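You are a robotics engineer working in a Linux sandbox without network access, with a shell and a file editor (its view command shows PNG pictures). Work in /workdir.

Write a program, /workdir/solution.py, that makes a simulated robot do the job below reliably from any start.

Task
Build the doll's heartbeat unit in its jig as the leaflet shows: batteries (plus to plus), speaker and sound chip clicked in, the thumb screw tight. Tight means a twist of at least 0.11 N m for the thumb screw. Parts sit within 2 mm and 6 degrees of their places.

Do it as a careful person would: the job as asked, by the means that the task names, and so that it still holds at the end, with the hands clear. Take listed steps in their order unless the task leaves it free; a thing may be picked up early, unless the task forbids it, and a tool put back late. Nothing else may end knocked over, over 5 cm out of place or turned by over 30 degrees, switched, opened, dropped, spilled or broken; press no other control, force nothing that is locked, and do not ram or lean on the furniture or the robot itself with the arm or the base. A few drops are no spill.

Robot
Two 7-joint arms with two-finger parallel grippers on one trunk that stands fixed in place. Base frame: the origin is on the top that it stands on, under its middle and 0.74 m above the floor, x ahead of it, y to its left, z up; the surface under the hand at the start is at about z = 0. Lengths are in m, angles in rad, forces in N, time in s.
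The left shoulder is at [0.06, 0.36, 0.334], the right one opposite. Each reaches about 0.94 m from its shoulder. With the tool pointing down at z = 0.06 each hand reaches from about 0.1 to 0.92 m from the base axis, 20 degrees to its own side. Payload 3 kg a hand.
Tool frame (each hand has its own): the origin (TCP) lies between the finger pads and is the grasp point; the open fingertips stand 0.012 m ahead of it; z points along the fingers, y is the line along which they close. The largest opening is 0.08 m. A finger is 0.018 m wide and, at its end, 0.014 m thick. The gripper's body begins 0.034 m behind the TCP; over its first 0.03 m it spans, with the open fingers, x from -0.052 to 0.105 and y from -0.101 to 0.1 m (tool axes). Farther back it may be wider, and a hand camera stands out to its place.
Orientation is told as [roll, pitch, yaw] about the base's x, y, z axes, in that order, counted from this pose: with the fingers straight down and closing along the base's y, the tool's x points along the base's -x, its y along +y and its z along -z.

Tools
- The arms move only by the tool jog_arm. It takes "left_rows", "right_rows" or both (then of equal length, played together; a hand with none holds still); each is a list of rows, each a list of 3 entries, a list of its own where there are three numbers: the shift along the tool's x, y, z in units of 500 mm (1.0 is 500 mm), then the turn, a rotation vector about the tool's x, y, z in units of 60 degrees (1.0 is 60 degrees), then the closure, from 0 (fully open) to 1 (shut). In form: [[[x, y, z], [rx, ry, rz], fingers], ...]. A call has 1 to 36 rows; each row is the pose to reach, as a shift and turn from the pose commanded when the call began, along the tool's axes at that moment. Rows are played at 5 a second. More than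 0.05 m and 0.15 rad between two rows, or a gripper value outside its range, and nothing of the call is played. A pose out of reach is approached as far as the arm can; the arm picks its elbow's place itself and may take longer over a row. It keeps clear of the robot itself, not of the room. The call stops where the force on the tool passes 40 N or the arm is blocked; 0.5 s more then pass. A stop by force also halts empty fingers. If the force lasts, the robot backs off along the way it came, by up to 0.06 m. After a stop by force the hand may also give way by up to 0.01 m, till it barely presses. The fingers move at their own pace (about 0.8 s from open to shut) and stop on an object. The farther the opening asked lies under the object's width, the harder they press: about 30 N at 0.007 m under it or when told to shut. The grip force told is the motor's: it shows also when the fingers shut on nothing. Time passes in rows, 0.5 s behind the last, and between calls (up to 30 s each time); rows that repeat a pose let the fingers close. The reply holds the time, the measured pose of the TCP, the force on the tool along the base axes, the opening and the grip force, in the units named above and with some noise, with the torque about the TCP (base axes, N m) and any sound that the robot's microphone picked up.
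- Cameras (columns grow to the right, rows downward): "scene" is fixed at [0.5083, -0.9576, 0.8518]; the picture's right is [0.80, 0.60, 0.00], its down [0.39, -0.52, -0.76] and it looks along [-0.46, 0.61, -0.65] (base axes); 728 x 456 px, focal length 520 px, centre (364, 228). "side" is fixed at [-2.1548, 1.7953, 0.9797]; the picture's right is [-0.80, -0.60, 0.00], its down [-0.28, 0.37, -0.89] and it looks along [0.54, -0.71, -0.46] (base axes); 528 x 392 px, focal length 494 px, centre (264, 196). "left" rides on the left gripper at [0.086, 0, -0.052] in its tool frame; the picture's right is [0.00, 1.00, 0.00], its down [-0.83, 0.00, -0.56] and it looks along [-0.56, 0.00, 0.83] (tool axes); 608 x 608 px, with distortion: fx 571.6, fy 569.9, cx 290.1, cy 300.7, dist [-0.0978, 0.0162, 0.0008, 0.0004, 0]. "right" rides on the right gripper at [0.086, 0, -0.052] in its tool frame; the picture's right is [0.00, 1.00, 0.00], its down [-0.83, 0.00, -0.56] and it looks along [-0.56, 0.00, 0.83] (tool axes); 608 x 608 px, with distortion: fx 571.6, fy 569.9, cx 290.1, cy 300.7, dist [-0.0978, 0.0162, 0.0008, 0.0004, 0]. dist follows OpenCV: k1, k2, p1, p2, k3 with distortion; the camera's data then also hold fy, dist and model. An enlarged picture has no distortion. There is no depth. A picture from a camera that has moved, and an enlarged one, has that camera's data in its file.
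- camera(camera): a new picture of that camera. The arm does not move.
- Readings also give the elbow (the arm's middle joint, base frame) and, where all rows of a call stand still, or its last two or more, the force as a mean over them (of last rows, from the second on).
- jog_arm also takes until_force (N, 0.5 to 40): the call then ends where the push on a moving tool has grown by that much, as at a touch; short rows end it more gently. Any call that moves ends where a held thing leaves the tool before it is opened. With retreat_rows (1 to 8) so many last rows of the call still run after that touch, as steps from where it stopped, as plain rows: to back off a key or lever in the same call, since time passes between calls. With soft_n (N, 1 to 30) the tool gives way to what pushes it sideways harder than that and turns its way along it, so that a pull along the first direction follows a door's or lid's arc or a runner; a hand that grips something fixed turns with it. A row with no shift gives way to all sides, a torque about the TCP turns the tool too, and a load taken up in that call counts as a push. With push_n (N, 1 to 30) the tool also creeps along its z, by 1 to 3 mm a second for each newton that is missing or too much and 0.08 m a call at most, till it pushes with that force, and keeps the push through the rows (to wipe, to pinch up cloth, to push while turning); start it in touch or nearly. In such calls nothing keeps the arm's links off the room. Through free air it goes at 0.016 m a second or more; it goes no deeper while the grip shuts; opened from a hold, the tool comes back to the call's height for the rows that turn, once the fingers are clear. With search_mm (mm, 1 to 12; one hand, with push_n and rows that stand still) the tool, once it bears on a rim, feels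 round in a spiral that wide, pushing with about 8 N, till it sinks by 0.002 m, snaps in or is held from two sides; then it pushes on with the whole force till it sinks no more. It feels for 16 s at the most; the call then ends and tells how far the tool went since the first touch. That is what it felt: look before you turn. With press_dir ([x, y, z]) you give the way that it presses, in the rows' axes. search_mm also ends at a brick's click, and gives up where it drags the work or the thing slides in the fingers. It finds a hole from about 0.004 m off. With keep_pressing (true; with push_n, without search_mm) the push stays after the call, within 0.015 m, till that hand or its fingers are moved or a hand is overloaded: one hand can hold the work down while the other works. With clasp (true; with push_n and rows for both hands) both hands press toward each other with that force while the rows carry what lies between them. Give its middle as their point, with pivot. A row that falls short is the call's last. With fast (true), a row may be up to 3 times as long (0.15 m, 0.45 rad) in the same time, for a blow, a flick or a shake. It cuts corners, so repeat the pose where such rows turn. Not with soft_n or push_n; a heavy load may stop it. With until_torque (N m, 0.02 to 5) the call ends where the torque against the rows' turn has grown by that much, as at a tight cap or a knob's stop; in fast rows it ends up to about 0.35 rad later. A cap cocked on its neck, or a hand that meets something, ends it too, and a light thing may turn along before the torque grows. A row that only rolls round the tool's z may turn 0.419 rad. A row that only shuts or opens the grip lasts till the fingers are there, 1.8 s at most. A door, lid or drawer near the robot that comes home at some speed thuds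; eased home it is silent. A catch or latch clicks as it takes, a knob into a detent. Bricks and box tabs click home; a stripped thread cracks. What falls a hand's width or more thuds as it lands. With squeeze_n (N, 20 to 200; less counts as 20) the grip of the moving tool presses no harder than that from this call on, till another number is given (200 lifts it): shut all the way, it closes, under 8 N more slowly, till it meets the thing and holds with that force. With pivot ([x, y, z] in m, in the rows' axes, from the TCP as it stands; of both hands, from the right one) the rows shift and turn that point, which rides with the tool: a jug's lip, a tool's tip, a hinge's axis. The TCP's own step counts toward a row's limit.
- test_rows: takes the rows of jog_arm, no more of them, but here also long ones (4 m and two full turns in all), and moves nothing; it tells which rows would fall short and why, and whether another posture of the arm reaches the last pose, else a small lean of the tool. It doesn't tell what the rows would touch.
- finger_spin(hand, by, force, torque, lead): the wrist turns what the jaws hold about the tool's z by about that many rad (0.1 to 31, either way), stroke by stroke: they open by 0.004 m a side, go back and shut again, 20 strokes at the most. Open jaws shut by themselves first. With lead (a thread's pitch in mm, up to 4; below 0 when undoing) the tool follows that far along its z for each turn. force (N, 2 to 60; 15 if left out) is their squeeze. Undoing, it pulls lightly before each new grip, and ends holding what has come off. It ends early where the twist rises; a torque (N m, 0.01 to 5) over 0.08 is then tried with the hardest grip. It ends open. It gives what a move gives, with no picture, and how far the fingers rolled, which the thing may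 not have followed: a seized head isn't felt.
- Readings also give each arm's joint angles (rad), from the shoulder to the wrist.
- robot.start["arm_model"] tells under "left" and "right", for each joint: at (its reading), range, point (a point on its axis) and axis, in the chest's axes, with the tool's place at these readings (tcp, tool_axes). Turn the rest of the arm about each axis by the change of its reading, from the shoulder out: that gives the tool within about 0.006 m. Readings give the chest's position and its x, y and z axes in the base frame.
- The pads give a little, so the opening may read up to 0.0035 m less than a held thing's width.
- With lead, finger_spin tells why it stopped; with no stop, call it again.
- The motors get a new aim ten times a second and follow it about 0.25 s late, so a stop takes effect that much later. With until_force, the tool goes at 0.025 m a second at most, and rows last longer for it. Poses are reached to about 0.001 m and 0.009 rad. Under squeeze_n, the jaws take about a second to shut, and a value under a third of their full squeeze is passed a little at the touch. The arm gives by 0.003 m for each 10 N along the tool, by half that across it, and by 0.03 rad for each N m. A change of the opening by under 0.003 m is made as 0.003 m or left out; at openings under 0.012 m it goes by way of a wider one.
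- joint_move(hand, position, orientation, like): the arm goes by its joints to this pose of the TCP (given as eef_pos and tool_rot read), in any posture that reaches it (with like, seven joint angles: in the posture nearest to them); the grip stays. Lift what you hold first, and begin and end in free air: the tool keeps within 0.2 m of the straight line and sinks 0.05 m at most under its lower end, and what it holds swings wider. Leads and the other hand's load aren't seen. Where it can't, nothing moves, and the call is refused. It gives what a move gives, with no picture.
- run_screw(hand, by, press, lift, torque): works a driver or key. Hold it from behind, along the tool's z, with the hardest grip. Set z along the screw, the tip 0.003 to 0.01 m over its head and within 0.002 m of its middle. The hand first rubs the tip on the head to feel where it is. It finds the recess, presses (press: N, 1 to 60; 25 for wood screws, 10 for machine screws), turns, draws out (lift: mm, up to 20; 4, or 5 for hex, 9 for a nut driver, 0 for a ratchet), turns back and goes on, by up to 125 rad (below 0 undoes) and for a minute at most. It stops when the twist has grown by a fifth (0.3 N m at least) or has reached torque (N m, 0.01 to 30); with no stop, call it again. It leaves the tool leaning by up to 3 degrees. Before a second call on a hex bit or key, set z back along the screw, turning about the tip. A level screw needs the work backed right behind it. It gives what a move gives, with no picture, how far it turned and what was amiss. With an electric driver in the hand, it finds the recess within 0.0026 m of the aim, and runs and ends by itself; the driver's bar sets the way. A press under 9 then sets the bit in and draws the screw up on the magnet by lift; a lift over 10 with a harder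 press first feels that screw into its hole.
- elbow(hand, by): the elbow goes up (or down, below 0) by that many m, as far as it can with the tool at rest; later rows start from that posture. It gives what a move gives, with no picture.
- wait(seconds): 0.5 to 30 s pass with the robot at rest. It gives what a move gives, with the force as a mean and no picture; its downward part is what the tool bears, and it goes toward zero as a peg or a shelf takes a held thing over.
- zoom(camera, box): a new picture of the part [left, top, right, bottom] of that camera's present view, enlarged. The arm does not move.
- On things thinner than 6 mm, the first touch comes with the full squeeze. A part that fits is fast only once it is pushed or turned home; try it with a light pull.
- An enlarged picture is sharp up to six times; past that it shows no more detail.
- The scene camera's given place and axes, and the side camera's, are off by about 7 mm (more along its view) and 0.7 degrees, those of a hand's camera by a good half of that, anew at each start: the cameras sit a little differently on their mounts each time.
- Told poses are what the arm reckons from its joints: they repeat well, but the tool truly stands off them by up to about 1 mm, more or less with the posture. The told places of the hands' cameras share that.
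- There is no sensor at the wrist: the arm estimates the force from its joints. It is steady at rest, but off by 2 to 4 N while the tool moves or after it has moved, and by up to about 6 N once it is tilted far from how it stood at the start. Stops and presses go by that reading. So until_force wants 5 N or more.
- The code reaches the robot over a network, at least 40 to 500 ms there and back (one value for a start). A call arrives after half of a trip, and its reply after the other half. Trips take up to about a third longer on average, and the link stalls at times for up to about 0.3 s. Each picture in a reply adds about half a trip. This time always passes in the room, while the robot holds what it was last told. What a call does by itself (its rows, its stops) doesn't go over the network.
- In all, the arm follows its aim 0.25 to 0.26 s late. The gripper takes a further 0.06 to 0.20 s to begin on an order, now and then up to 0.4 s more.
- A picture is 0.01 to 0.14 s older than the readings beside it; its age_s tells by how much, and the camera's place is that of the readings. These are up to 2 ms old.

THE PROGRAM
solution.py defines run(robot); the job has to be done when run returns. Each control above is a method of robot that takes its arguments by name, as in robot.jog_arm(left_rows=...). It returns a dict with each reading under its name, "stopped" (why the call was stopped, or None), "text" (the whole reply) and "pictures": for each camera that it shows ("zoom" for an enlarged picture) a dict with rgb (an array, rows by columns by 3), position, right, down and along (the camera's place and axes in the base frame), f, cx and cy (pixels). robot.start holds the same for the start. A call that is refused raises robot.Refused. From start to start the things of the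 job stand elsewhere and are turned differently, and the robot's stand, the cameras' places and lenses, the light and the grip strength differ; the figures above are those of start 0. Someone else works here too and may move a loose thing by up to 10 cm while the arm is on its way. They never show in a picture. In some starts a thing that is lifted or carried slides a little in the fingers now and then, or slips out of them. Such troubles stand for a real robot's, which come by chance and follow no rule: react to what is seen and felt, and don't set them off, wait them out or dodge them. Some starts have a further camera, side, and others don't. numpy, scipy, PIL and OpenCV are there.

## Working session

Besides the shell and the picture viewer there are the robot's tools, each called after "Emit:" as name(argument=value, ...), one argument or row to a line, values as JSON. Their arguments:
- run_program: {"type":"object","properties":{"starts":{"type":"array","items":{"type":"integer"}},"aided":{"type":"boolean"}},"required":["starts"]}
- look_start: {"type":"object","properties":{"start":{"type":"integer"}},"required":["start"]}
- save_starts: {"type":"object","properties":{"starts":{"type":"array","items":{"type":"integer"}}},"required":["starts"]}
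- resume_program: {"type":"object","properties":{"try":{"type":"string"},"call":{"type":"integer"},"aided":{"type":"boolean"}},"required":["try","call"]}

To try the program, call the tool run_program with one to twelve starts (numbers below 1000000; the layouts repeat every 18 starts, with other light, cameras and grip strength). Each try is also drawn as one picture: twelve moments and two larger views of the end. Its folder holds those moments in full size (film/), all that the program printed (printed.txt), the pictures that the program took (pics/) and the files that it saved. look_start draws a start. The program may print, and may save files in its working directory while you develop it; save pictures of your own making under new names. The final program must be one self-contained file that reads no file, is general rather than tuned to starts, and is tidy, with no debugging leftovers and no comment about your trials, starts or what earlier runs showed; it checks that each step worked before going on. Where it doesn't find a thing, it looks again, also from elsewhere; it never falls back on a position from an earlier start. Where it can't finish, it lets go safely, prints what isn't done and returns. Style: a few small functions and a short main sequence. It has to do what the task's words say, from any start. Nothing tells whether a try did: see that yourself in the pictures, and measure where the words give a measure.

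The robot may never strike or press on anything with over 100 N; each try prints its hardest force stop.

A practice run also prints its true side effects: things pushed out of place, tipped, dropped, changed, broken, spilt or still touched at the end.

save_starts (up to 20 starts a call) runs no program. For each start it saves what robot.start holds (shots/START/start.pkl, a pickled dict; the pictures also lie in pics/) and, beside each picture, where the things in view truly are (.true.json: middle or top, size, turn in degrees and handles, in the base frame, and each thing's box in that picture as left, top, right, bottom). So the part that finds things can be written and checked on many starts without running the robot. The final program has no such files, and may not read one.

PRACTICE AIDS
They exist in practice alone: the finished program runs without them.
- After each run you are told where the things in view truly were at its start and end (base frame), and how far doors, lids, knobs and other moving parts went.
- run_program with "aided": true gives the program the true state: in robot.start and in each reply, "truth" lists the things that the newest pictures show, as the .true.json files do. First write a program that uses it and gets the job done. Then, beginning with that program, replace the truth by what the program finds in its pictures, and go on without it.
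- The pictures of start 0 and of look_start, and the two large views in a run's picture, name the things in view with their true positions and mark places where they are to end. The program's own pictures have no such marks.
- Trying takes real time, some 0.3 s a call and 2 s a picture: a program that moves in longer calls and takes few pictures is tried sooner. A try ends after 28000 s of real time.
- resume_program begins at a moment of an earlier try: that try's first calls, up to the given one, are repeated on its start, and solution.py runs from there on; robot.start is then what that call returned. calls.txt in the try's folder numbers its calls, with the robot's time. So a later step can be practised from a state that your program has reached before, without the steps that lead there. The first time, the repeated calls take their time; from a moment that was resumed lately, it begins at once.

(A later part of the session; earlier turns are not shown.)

```bash
cd /workdir; wc -l src/*.py solution.py; cat src/build; ls
```

```text
    47 src/collect.py
    15 src/crop.py
    13 src/crop2.py
    17 src/drop.py
    30 src/e1.py
    23 src/e2.py
    30 src/e3.py
    18 src/e4.py
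    20 src/e5.py
     4 src/ed.py
     6 src/full.py
    80 src/hook.py
    29 src/off.py
    85 src/p1_head.py
   209 src/p2_shapes.py
   245 src/p3_view.py
   171 src/p4_hand.py
    78 src/p4_old.py
   344 src/p5_main.py
    25 src/show.py
    25 src/t1.py
    13 src/t10.py
     5 src/t11.py
     7 src/t12.py
    16 src/t13.py
    13 src/t14.py
    15 src/t2.py
    26 src/t3.py
    15 src/t4.py
     7 src/t4s.py
    25 src/t5.py
     6 src/t5s.py
    52 src/t6.py
     9 src/t7.py
     6 src/t8.py
    18 src/t9.py
  1151 solution.py
  2898 total
#!/bin/bash
cd /workdir/src; cat p1_head.py p2_shapes.py p3_view.py p4_hand.py p5_main.py $@ > ../solution.py; python -m py_compile ../solution.py && wc -l ../solution.py
__pycache__
dev
pics
runs
shots
solution.py
src
start0
```

```bash
cd /workdir; cat src/p5_main.py
```

```text
# ---------------------------------------------------------------- the bench

class Bench:
    """The two hands, of which one at a time is over the work, and what is known of the work."""

    def __init__(self, robot):
        self.right, self.left = self.hands = Hand(robot, 'right'), Hand(robot, 'left')
        self.hand, self.jig = self.right, None
        self.views, self.built, self.doubts = [], [], []

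    def call(self, hand):
        """Brings a hand over the work, in a fresh posture; the other one makes room first."""
        self.hand.travel(self.hand.over_work, 110)
        if self.hand is not hand:
            self.hand.park()
            self.hand = hand
            hand.swing(hand.halfway)
        hand.swing(hand.over_work)

    def use(self, hand):
        if hand is not self.hand or hand.aim[2, 3] > 250:
            self.call(hand)

    def survey(self, x, z):
        """Takes a row of overlapping pictures from straight above."""
        self.call(self.right)
        self.right.grip(80)
        self.views = []
        for y in -120, 40, 160, -280, -440:
            self.right.swing(pose(x, y, z, roll=180, yaw=180) @ inv(self.right.mount))
            self.views.append(self.right.look())
        self.find_leaflet()

    def find_leaflet(self):
        rows = product(range(380, 560, 6), range(-500, 300, 25), [0], [0], [0], range(-15, 16, 3))
        found, _ = search(self.views, LEAFLET_SHAPE, poses(np.array(list(rows))), np.array([6, 12, 0, 0, 0, 2]))
        self.right.leaflet = self.left.leaflet = found

    def clutter(self, points):
        """The share of these points over the bench where something stands, as far as the last pictures tell."""
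        points = np.c_[points[:, :2], np.full(len(points), 3)]
        free = np.any([view.bare(points) for view in self.views], axis=0)
        free |= ~np.any([view.sees(points) for view in self.views], axis=0)
        return np.mean(~free | (abs(apply(inv(self.jig), points)[:, :2]) < JIG.size[:2]).all(1))

    def crowding(self, tool, opening):
        """The clutter under the open fingers."""
        prints = [(x, side * (opening / 2 + y), 0) for x in (-10, 0, 10) for y in (1, 8, 15) for side in (1, -1)]
        return self.clutter(apply(tool, np.array(prints)))

    def effort(self, hand, tool, opening):
        return hand.strain(tool) + 300 * self.crowding(tool, opening) + 10 * (hand is not self.hand)

    def find(self, *ways):
        """Roughly where a part lies; takes new pictures, also from elsewhere, if the last ones do not show it.

        The leaflet's pictures of the parts are left out, and at first so is what looked doubtful from close by.
        """
        twins = [other.corners(self.jig @ other.in_jig()) for other in self.built if other.shape is ways[0].shape]
        for station, doubts, least in ((None, [], 0.62), ((290, 460), self.doubts, 0.62),
                                       ((310, 390), [], 0.58), ((350, 420), [], 0.55)):
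            if station:
                self.survey(*station)
            views = [view.without(apply(self.right.leaflet, LEAFLET_CORNERS), *twins, *doubts) for view in self.views]
            found, likeness = max((spot(views, way) for way in ways), key=lambda pair: pair[1])
            if likeness > least:
                return found
        raise Trouble(f'the {ways[0].name} is nowhere to be seen')


def calibrate(bench, hand):
    """Finds how a camera sits on its hand, from its own fingers and the jig seen from all sides."""
    bench.call(hand)
    hand.opening, views = 44, [hand.picture()]
    for z, yaw in (100, 0), (100, 170), (100, 90), (170, 90):
        hand.travel(bench.jig @ pose(z=z, yaw=yaw * hand.side) @ DOWN)
        views.append(hand.picture())
    views, last, pads = views[1:], views[-1], fingers(hand.width)
    hand.mount = inv(search([last], pads, last.tool[None], np.array([5, 3, 4, 0, 0, 0]))[0]) @ last.camera
    jig = at_height(search(views[::-1], JIG.shape, bench.jig[None], np.array([6, 6, 1, 0, 0, 1]))[0], 0)
    sights = [(view, pads, lambda d: inv(hand.mount @ pose(*d[6:]))) for view in views]
    sights += [(view.without_fingers(), JIG.shape,
                lambda d, view=view: inv(view.camera @ pose(*d[6:])) @ jig @ pose(*d[:6])) for view in views]
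    slack = np.array([3, 3, 0.7, 0.05, 0.05, 1, 2, 2, 2, 0.5, 0.5, 0.5])
    values, share = fit_edges(sights, slack, (8, 6, 4, 3, 2, 2), np.zeros(12))
    hand.mount, bench.jig = hand.mount @ pose(*values[6:]), jig @ pose(*values[:6])
    return share > 0.7


def prepare(bench):
    for hand in bench.hands:
        hand.rise(HIGH)
    bench.left.park()
    bench.jig = at_height(bench.find(JIG), 0)
    for hand in bench.hands:
        if not any(calibrate(bench, hand) for _ in range(3)):
            raise Trouble(f'the {hand.name} camera does not make out the jig')
    bench.find_leaflet()


# ---------------------------------------------------------------- picking up

def choose(bench, part, place):
    """Calls the hand that best reaches both a part and its seat; gives the way to hold the part."""
    seat = bench.jig @ part.in_jig()
    ways = [(hand, place @ pose(yaw=turn), part.grasp @ pose(yaw=flip) @ DOWN) for hand in bench.hands
            for turn in range(0, 360, part.symmetry or 15) for flip in ((0,) if part.passes else (0, 180))]

    def cost(way):
        hand, turned, grasp = way
        onward = 0 if part.passes else hand.strain(seat @ grasp) + 3 * norm(turn_between(turned, seat))
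        return bench.effort(hand, turned @ grasp, part.width + 12) + onward

    hand, place, grasp = min(ways, key=cost)
    bench.use(hand)
    return place, grasp


def locate(bench, part, disturbed):
    """Where a part is and, if it may have fallen, in which way it lies."""
    if not (disturbed and part in LIES):
        return part, bench.find(part)
    place, grasp = choose(bench, part, bench.find(*LIES[part]))
    way, place, likeness = tell_lie(bench.hand.look_all_round(place @ grasp), LIES[part], place)
    if likeness < 0.62:
        bench.doubts.append(part.corners(place @ np.diag([2, 2, 1, 1])))
    if likeness < 0.5:
        raise Trouble(f'this is not the {part.name}')
    return way if way.passes else part, place


def close_on(hand, part, place, grasp):
    """Goes the last of the way to a part, grips it and gives its pose in the hand."""
    hand.move(place @ grasp @ pose(z=-20))
    hand.probe(hand.aim @ pose(z=(inv(hand.aim) @ place @ grasp)[2, 3]), step=3)
    if (inv(hand.tool) @ place @ grasp)[2, 3] > 6:
        raise Trouble(f'the fingers do not get round the {part.name}')
    hand.grip(0)
    if abs(hand.width + 1.3 - part.width) > 2:
        hand.grip(part.width + 12)
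        raise Trouble(f'the fingers missed the {part.name}')
    shift = numbers(inv(hand.tool) @ place @ grasp)
    hand.clicked = False
    return pose(shift[0], 0, shift[2]) @ inv(grasp)


def take(hand, part, place, grasp, disturbed):
    """Measures a part from two sides while closing in on it from above, and grips it."""
    hand.opening, place = part.width + 12, level(place)
    depth, tilt = (0.5, 0.3) if part.passes else (5, 3 if disturbed else 0.3)
    views = [hand.look_across(place @ grasp, (place @ grasp)[2, 3] + 85)]
    place = measure(views, part, place, [5, 5, depth, 0.3, 0.3, 5], 0.4)
    hand.travel(pose(z=24) @ place @ grasp, (place @ grasp)[2, 3] + 70)
    place = level(measure(views + [hand.look()], part, place, [1.5, 1.5, 1.5, tilt, tilt, 1.5]))
    return close_on(hand, part, place, grasp)


def pass_on(bench, part, held):
    """Hands a part to the other hand in mid-air; both lean inward, with their cameras apart."""
    giver, taker = bench.hand, bench.left if bench.hand is bench.right else bench.right
    lean = np.degrees(np.arccos(np.clip((held @ part.grasp @ DOWN)[2, 2], -1, 1))) * 0.49
    offer, receive = (pose(390, 0, 230, roll=lean * hand.side) @ pose(yaw=90 * hand.side) @ DOWN for hand in (giver, taker))
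    giver.rise(130)
    giver.carry(offer)
    place = giver.tool @ held
    grasp = min((part.grasp @ pose(yaw=flip) @ DOWN for flip in (0, 180)),
                key=lambda grasp: norm(turn_between(place @ grasp, receive)))
    taker.opening, views = part.width + 12, []
    try:
        taker.swing(taker.halfway)
        taker.swing(place @ grasp @ pose(z=-150))
        for offset in pose(0, 45, -70), pose(z=-24):
            taker.move(place @ grasp @ offset)
            views.append(taker.look())
        place = measure(views, part, place, [1.5, 1.5, 1.5, 1.5, 0.2, 0.2], 0.3)
        held = close_on(taker, part, place, grasp)
        giver.grip(giver.width + 14)
        giver, taker = taker, giver
    finally:
        bench.hand, empty = giver, taker
        empty.move(empty.aim @ pose(z=-100))
        empty.park()
        bench.hand.carry(at_height(bench.hand.over_work, 150))
    return held


def snatch(bench, part, place):
    """Takes hold of a part any way that it comes, where it leans or has no room for the proper grip."""
    random, ways = np.random.default_rng(), []
    (x, y, _), centre = part.size, part.corners(place).mean(0)[:2]
    for hand, turn in product(bench.hands, range(0, 360, 10 if y < 20 else 90)):
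        width, length = (x, y) if turn % 180 else (y, x)
        for lean, share in product((0, 20, -20), (-1, -0.5, 0, 0.5, 1)):
            tool = pose(*centre, 20, yaw=heading(place) + turn) @ pose(share * max(6, length - 22), pitch=lean) @ DOWN
            if width < 33:
                cost = bench.effort(hand, tool, 2 * width + 13) + 24 * abs(share) + 1.5 * abs(lean)
                ways.append((cost + random.uniform(0, 15), hand, tool, 2 * width + 13))
    _, hand, tool, opening = min(ways, key=lambda way: way[0])
    bench.use(hand)
    hand.opening = opening
    hand.travel(at_height(tool, CLEAR), CLEAR)
    hand.lower(FINGERTIP + 1, step=3)
    hand.grip(0)


def set_aside(bench, part):
    """Sets down what the hand still holds on a bare patch of the bench, and lets go."""
    hand, room = bench.hand, max(1.7 * part.size[1], 60)
    hand.grip(hand.opening)
    if hand.holding:
        patch = np.array([(60 * x, room * y, 0) for x, y in product(np.linspace(-1, 1, 13), repeat=2) if np.hypot(x, y) <= 1.1])
        spots = [pose(x, y, hand.aim[2, 3], yaw=90 * hand.side) @ DOWN for x in range(160, 341, 20) for y in range(-300, 251, 25)]
        free = min(spots, key=lambda spot: 2000 * bench.clutter(patch + spot[:3, 3]) + norm(spot[:3, 3] - hand.aim[:3, 3]) / 20
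                   + sum(max(340 - norm(spot[:2, 3] - other.shoulder), 0) for other in bench.hands))
        hand.travel(at_height(free, CLEAR), CLEAR)
        hand.lower(FINGERTIP, step=3)
    hand.let_go()
    bench.views = []


# ---------------------------------------------------------------- building in

def measure_seat(bench, part, grasp):
    """Where a part has to go, from what can be seen of its host."""
    covers = [other.corners(bench.jig @ other.in_jig()) for other in bench.built
              if other.in_jig()[2, 3] > part.host.in_jig()[2, 3]]
    views = [view.without(*covers) for view in bench.hand.look_round(bench.jig @ part.in_jig() @ grasp)]
    return measure(views, part.host, bench.jig @ part.host.in_jig(), [1, 1, 0.5, 0.1, 0.1, 1]) @ part.seat


def check_hold(hand, part, held):
    """The part's pose in the hand, after what it may have slid."""
    view = hand.look()
    seen = measure([view], part, view.tool @ held @ pose(z=-2), [0.1, 0.1, 3, 0.3, 0.3, 0.3], 0.4)
    return pose(z=(inv(view.tool) @ seen - held)[2, 3]) @ held


def put(hand, part, held, seat):
    """Carries a part over and lowers it into its seat, feeling for the way in if it stays on the rim."""
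    held = min((held @ pose(yaw=turn) for turn in range(0, 360, part.symmetry or 180)),
               key=lambda turned: round(hand.strain(seat @ inv(turned)) / 10))
    for dx, dy in (0, 0), (0, 0), (0.7, 0), (-0.7, 0), (0, 0.7), (0, -0.7):
        over = at_height(pose(dx, dy) @ seat, 50) @ inv(held)
        hand.travel(over, over[2, 3])
        held = check_hold(hand, part, held)
        hand.move(pose(z=-4) @ over)
        home = (seat @ inv(held))[2, 3]
        hand.lower(home - 1.5, step=1.5)
        if not hand.holding:
            raise Trouble(f'the {part.name} slipped out')
        if part is CASE:        # its post gives too little hold to feel with
            return
        if part.entered < hand.tool[2, 3] - home < 8:
            hand.feel()
        if hand.tool[2, 3] - home < part.entered:
            return
    raise Trouble(f'the {part.name} does not go into its seat')


def press(hand, part, seat):
    """Pushes a part home with the shut fingertips, a little harder each time, until it clicks."""
    top = seat[2, 3] + part.size[2] + FINGERTIP
    hand.grip(0)
    hand.move(pose(*seat[:2, 3], top + 15, yaw=heading(hand.aim)) @ DOWN)
    for force in 12, 20, 28, 34:
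        hand.lower(top - 20, force, 1)
        if hand.clicked:
            return hand.rise(CLEAR)
    raise Trouble(f'the {part.name} does not click in')


def tighten(hand):
    if not any(hand.spin(15, 0.15) for _ in range(4)):
        raise Trouble('the thumb screw does not get tight')
    hand.spin(3, 0.18)


def check_home(hand, part, seat):
    views = hand.look_round(seat @ pose(yaw=90 * hand.side) @ DOWN)
    off = numbers(inv(seat) @ measure(views, part, seat, [1.5, 1.5, 2, 2, 2, 2], 0.4))
    if norm(off[:2]) > 4 or off[2] > 1.4 or norm(off[3:]) > 4:
        raise Trouble(f'the {part.name} is not home')


def fetch(bench, part, place, grasp, disturbed):
    """Gets a part upright into a hand; gives its pose there."""
    try:
        if bench.hand.intrusion(place @ grasp) > 0 or part.passes and bench.crowding(place @ grasp, part.width + 12) > 0.05:
            raise Trouble(f'there is no room round the {part.name}')
        held = take(bench.hand, part, place, grasp, disturbed)
    except Trouble:
        if disturbed and norm((place - bench.jig @ part.in_jig())[:2, 3]) > max(part.size[1] - 15, 3):
            bench.hand.let_go()
            snatch(bench, part, place)
        raise
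    if part.passes:
        held = held @ part.lie
        for way in part.passes:
            held = pass_on(bench, way, held)
    return held


def build_in(bench, part):
    seat, bench.doubts = bench.jig @ part.in_jig(), []
    for attempt in range(10):
        with suppress(Trouble):
            if attempt:
                set_aside(bench, part)
            way, place = locate(bench, part, attempt > 0)
            distance = norm((place - seat)[:2, 3])
            way = CASE_BY_SIDES if part is CASE and distance < 80 else way
            place, grasp = choose(bench, way, place)
            if distance > 80 and not way.passes or not attempt:
                seat = measure_seat(bench, part, grasp)
            held = fetch(bench, way, place, grasp, attempt > 0)
            bench.views = [view.without(way.corners(place)) for view in bench.views]
            if way is not SCREW or distance > 3:        # a screw that is in its hole stays there
                put(bench.hand, part if way.passes else way, held, seat)
            if part is SCREW:
                tighten(bench.hand)
            bench.hand.let_go()
            if part.clicks:
                press(bench.hand, part, seat)
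            else:
                check_home(bench.hand, part, seat)
            bench.built.append(part)
            return
    set_aside(bench, part)
    raise Trouble(f'the {part.name} would not go in')


def run(robot):
    bench = Bench(robot)
    parts = [CASE, *BATTERIES, BOARD, CHIP, SPEAKER, LID, SCREW]
    try:
        prepare(bench)
        for part in parts:
            build_in(bench, part)
    except (Trouble, robot.Refused) as trouble:
        print(f'Stopped, as {trouble}. Not built in:', ', '.join(p.name for p in parts if p not in bench.built))
    with suppress(Trouble, robot.Refused):
        bench.hand.travel(bench.hand.over_work, 110)
```

```bash
cd /workdir; cat src/p1_head.py src/p4_hand.py
```

```text
"""Builds the doll's heartbeat unit in its jig, guided by the hand cameras.

Lengths are in mm and angles in degrees. A pose is a 4 x 4 matrix. In a part's own
frame z is up and, once it is built in, y runs along the case toward the battery bay.
"""
import copy
from contextlib import suppress
from dataclasses import dataclass, replace
from itertools import product

import cv2
import numpy as np
from numpy.linalg import inv, norm
from scipy.spatial.transform import Rotation


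class Trouble(Exception):
    """A step did not work out."""


# ---------------------------------------------------------------- poses

def pose(x=0.0, y=0.0, z=0.0, roll=0.0, pitch=0.0, yaw=0.0):
    matrix = np.eye(4)
    matrix[:3, :3] = Rotation.from_euler('xyz', [roll, pitch, yaw], degrees=True).as_matrix()
    matrix[:3, 3] = x, y, z
    return matrix


def poses(rows):
    """One pose for each row of x, y, z, roll, pitch and yaw."""
    matrices = np.tile(np.eye(4), (len(rows), 1, 1))
    matrices[:, :3, :3] = Rotation.from_euler('xyz', rows[:, 3:], degrees=True).as_matrix()
    matrices[:, :3, 3] = rows[:, :3]
    return matrices


def numbers(matrix):
    """The x, y, z, roll, pitch and yaw of a pose."""
    return np.r_[matrix[:3, 3], Rotation.from_matrix(matrix[:3, :3]).as_euler('xyz', degrees=True)]


def apply(matrix, points):
    return points @ np.swapaxes(matrix[..., :3, :3], -1, -2) + matrix[..., None, :3, 3]


def turn_between(a, b):
    """The rotation vector from pose a to pose b, in a's axes (rad)."""
    return Rotation.from_matrix(a[:3, :3].T @ b[:3, :3]).as_rotvec()


def blend(a, b, share):
    between = a + (b - a) * share
    between[:3, :3] = a[:3, :3] @ Rotation.from_rotvec(turn_between(a, b) * share).as_matrix()
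    return between


def steps(a, b, longest):
    """Poses along the straight way from a to b, short enough for rows."""
    count = int(np.ceil(max(1, norm((b - a)[:3, 3]) / longest, norm(turn_between(a, b)) / 0.14)))
    return [blend(a, b, (k + 1) / count) for k in range(count)]


def wrap(angle):
    return (angle + 180) % 360 - 180


def at_height(matrix, z):
    return pose(z=z - matrix[2, 3]) @ matrix


def heading(matrix):
    """The yaw of a part, or of a tool however it leans."""
    return np.degrees(np.arctan2(-matrix[0, 1], matrix[1, 1]))


def level(place, limit=3.5):
    """The pose made level, unless it leans by more than the limit."""
    return pose(*place[:3, 3], yaw=heading(place)) if place[2, 2] > np.cos(np.radians(limit)) else place


DOWN = pose(pitch=180)      # the tool with its fingers straight down
FINGERTIP = 12.4            # how far the fingers reach beyond the TCP
HIGH = 370                  # the TCP's height for long swings
CLEAR = 75                  # the TCP's height at which the empty fingers pass over all parts


# ---------------------------------------------------------------- arms

class Hand:
    """One arm with its gripper and camera."""

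    def __init__(self, robot, name):
        self.robot, self.name = robot, name
        self.side = 1 if name == 'right' else -1
        self.shoulder = np.array([60.0, -360.0 * self.side])
        self.over_work, self.halfway, self.parked = (
            pose(x, y, HIGH, yaw=yaw * self.side) @ DOWN
            for x, y, yaw in ((330, -80, 90), (480, -400 * self.side, 40), (80, -860 * self.side, -40)))
        self.clicked, self.grey, self.leaflet = False, None, None
        self.read(robot.start)
        self.aim, self.opening = self.tool.copy(), 80.0
        self.mount = inv(self.tool) @ camera_pose(robot.start['pictures'][name])

    def read(self, reply):
        self.tool = pose(*np.multiply(reply[self.name + '_eef_pos'], 1000),
                         *np.degrees(reply[self.name + '_tool_rot'])) @ DOWN
        self.width = reply[self.name + '_grip_width'] * 1000
        self.stopped = reply.get('stopped') or ''
        self.clicked |= 'heard: snap' in reply.get('text', '')

    @property
    def holding(self):
        return self.opening == 0 and self.width > 1.5

    def bearing(self, goal):
        x, y = goal[:2, 3] - self.shoulder
        return np.degrees(np.arctan2(y, x))

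    def twist(self, goal):
        """How far the wrist is from the middle of its range at this pose."""
        return wrap(heading(goal) - self.bearing(goal) - 45 * self.side)

    def intrusion(self, goal):
        """How far the hand would reach into the leaflet at this pose."""
        x, y, z = apply(inv(self.leaflet) @ goal, HAND_CORNERS).T
        return np.minimum(x - 0.51 * z, 215 - abs(y)).max()

    def strain(self, goal):
        """Little for an easy pose; more near the arm's limits, the leaflet, the mast or the other arm."""
        distance, twist = norm(goal[:2, 3] - self.shoulder), abs(self.twist(goal))
        corners = apply(goal, HAND_CORNERS)[:, :2]
        mast, other = (norm(corners - centre, axis=1).min() for centre in ([0, 0], self.shoulder * [1, -1]))
        excess = [320 - distance, distance - 760, 10 * (twist - 150),
                  4 * (self.intrusion(goal) + 15), 4 * (50 - mast), 2 * (130 - other)]
        return np.maximum(excess, 0).sum() + twist / 50

    def play(self, path, **options):
        """Plays a list of poses and keeps track of the pose that the arm aims at."""
        closure = float(np.clip(1 - self.opening / 80, 0, 1))
        for first in range(0, len(path), 36):
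            rows = [[((inv(self.aim) @ p)[:3, 3] / 500).tolist(),
                     (turn_between(self.aim, p) * 3 / np.pi).tolist(), closure] for p in path[first:first + 36]]
            self.read(self.robot.jog_arm(**{self.name + '_rows': rows}, **options))
            if 'line' in self.stopped:
                way = (path[-1] - self.aim)[:3, 3]
                self.aim = blend(self.aim, path[-1], (self.tool - self.aim)[:3, 3] @ way / (way @ way + 1e-9))
                return
            if self.stopped:
                self.aim = self.tool.copy()
                return
            self.aim = path[first:first + 36][-1]

    def move(self, *goals):
        """Goes through free air along straight lines, and learns from how far off it ends."""
        pace = 15 if self.holding else 35
        for way in goals, goals[-1:]:
            self.play([p for a, b in zip((self.aim,) + way, way) for p in steps(a, b, pace)] + [way[-1]])
            if self.stopped:
                break
            if norm((self.tool - self.aim)[:3, 3]) < 4:
                self.aim = blend(self.aim, self.tool, 0.4)
                return
            self.aim = self.tool.copy()
        raise Trouble(f'the {self.name} arm did not get through')

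    def travel(self, goal, z=0):
        """Goes up to z, round the shoulder and down to a pose, turning the wrist the way that it can go."""
        start, end = at_height(self.aim, max(z, self.aim[2, 3])), at_height(goal, max(z, goal[2, 3]))
        sweep, turn = self.bearing(end) - self.bearing(start), self.twist(end) - self.twist(start)

        def swept(tool, share):
            return pose(*self.shoulder, yaw=sweep * share) @ pose(*-self.shoulder) @ tool @ pose(yaw=-turn * share)

        shares = np.linspace(0, 1, 2 + int(max(abs(sweep) / 15, abs(turn) / 90)))
        self.move(*[blend(swept(start, share), swept(end, share - 1), share) for share in shares], goal)

    def swing(self, goal):
        """Goes by the joints to a high pose, with the elbow up."""
        x, y, z, *angles = numbers(goal @ DOWN)
        shoulder, wrist = np.radians([self.side * self.bearing(goal), -self.side * self.twist(goal) - 45])
        like = [shoulder, 0, 0, 2.3, 0, 0.9, wrist] if goal[2, 2] < -0.75 else [0.6, 0, 0, 2.6, 1.8, 0.9, -2.5]
        try:
            self.read(self.robot.joint_move(hand=self.name, position=[x / 1000, y / 1000, z / 1000],
                                            orientation=np.radians(angles).tolist(), like=like))
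        except self.robot.Refused:
            return self.travel(goal)
        self.aim = self.tool.copy()
        if self.stopped:
            raise Trouble(f'the {self.name} arm did not get through')

    def carry(self, goal):
        """Goes slowly to a high pose; by the joints only where the arm's posture is in the way."""
        try:
            self.travel(goal)
        except Trouble:
            if self.stopped:
                raise
            self.swing(goal)

    def park(self):
        self.swing(self.halfway)
        self.swing(self.parked)

    def probe(self, goal, force=6, step=2):
        """Goes straight to a pose or until it feels a push."""
        self.play(steps(self.aim, goal, step), until_force=force)

    def lower(self, z, force=6, step=2):
        self.probe(at_height(self.aim, z), force, step)

    def feel(self):
        """Feels round with a light push until what the hand holds sinks in."""
        self.play([self.aim] * 2, push_n=8, search_mm=2)
        self.aim = self.tool.copy()

    def rise(self, z):
        self.move(at_height(self.aim, max(z, self.aim[2, 3])))

    def grip(self, opening):
        self.opening = opening
        self.play([self.aim])

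    def spin(self, by, torque):
        """Turns the thumb screw stroke by stroke; tells whether the twist reached the torque."""
        self.read(self.robot.finger_spin(hand=self.name, by=by, lead=0.7, torque=torque))
        self.aim, self.opening = self.tool.copy(), self.width
        return 'rose to the torque' in self.stopped

    def picture(self):
        return View(self.robot.camera(camera=self.name)['pictures'][self.name], self)

    def look(self):
        return self.picture().without_fingers()

    def look_from(self, goal, z, *turns):
        """A picture from height z over a pose, with the hand turned from it by the widest angle that is easy."""
        ways = {turn: at_height(goal, z) @ pose(yaw=turn) for turn in turns}
        self.travel(ways[min(turns, key=lambda turn: self.strain(ways[turn]) - abs(turn) / 6)], z)
        return self.look()

    def look_across(self, goal, z):
        return self.look_from(goal, z, 90, -90, 45, -45)

    def look_round(self, goal):
        """Two pictures from different sides, the last as the hand will come to a pose."""
        self.opening = 80
        return [self.look_across(goal, 100), self.look_from(goal, CLEAR, 0)]

    def look_all_round(self, goal):
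        self.opening = 80
        return [self.look_from(goal, 90, *turns) for turns in ((90, 45), (0,), (-90, -45))]

    def let_go(self):
        self.grip(self.width + 10)
        self.rise(CLEAR)
```

```bash
cd /workdir; cat dev/r; dev/r 033_start9 'DROPPED speaker' | head -70 | cut -c1-200
```

```text
#!/bin/bash
# rescue-related lines of a run (repeats folded): r RUN [from regex] [regex] [cols]
cd /workdir/runs; sed -n "/${2:-DROPPED\|left the tool}/,\$p" $1/out.txt | egrep "${3:-DROPPED|tell_lie|TROUBLE|STOP|REFUSED|SHORT|pass_on|DONE|Error|snatch}" | sed 's/; the commanded.*//; s/TROUBLE in //; s/np.float64//g; s/  */ /g; s/thumb //g; s/sound //g; s/ -*0\.[0-9]* -*0\.[0-9]* / /' | awk '{k=$3 $4 $5 $6 $7 $8 $9; if (c[k]++<2) print}' | cut -c1-${4:-125}
1186 589 DROPPED speaker 0.89 [ 327.3 -233.2 66.3 1.4 1.6 -91.6]
1264 620 tell_lie speaker@90 [ 278.6 -238.9 0. 99.2] L 0.80 0.78 0.69 (278 -239 -4-26 y10 t90)
1277 625 snatch left w 21.9 [ 278.4 -239.1 12.8 -0.9]
1277 625 fetch there is no room round the speaker (278 -239 -4-26 y9 t90)
1364 657 tell_lie speaker@90 [ 277.9 -50.4 0. -170.2] L 0.74 0.90 0.73 (277 -51 -3-25 y-80 t90)
1409 680 pass_on right [ -0.1 0. -0. 180. ]
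1432 692 press the speaker does not click in (342 -234 20-34 y-108 t180)
1500 719 tell_lie speaker@180 [ 340.6 -234.5 20.6 0. ] L 0.56 0.74 0.68 (340 -234 20-35 y-107 t180)
1500 719 fetch there is no room round the speaker (340 -234 20-35 y-107 t180)
1576 749 tell_lie speaker@180 [ 341.1 -234.5 20.2 -0. ] L 0.53 0.76 0.66 (340 -234 20-35 y-107 t180)
1656 779 tell_lie speaker@180 [ 340.9 -233.9 20.5 -0. ] L 0.58 0.82 0.72 (340 -234 20-35 y-107 t180)
1735 809 tell_lie speaker@180 [ 340.9 -234.1 20.1 -0. ] L 0.55 0.82 0.71 (340 -234 20-35 y-107 t180)
1814 839 tell_lie speaker@180 [ 340.7 -233.9 21.1 0. ] L 0.54 0.82 0.72 (340 -234 20-35 y-107 t180)
1891 869 tell_lie speaker@180 [ 340.8 -234.3 20.5 0. ] L 0.57 0.79 0.70 (340 -234 20-35 y-107 t180)
1972 899 tell_lie speaker@180 [ 340.8 -233.9 20.5 0. ] L 0.68 0.82 0.74 (340 -234 20-35 y-107 t180)
1977 902 build_in the speaker would not go in (340 -234 20-35 y-107 t180)
```

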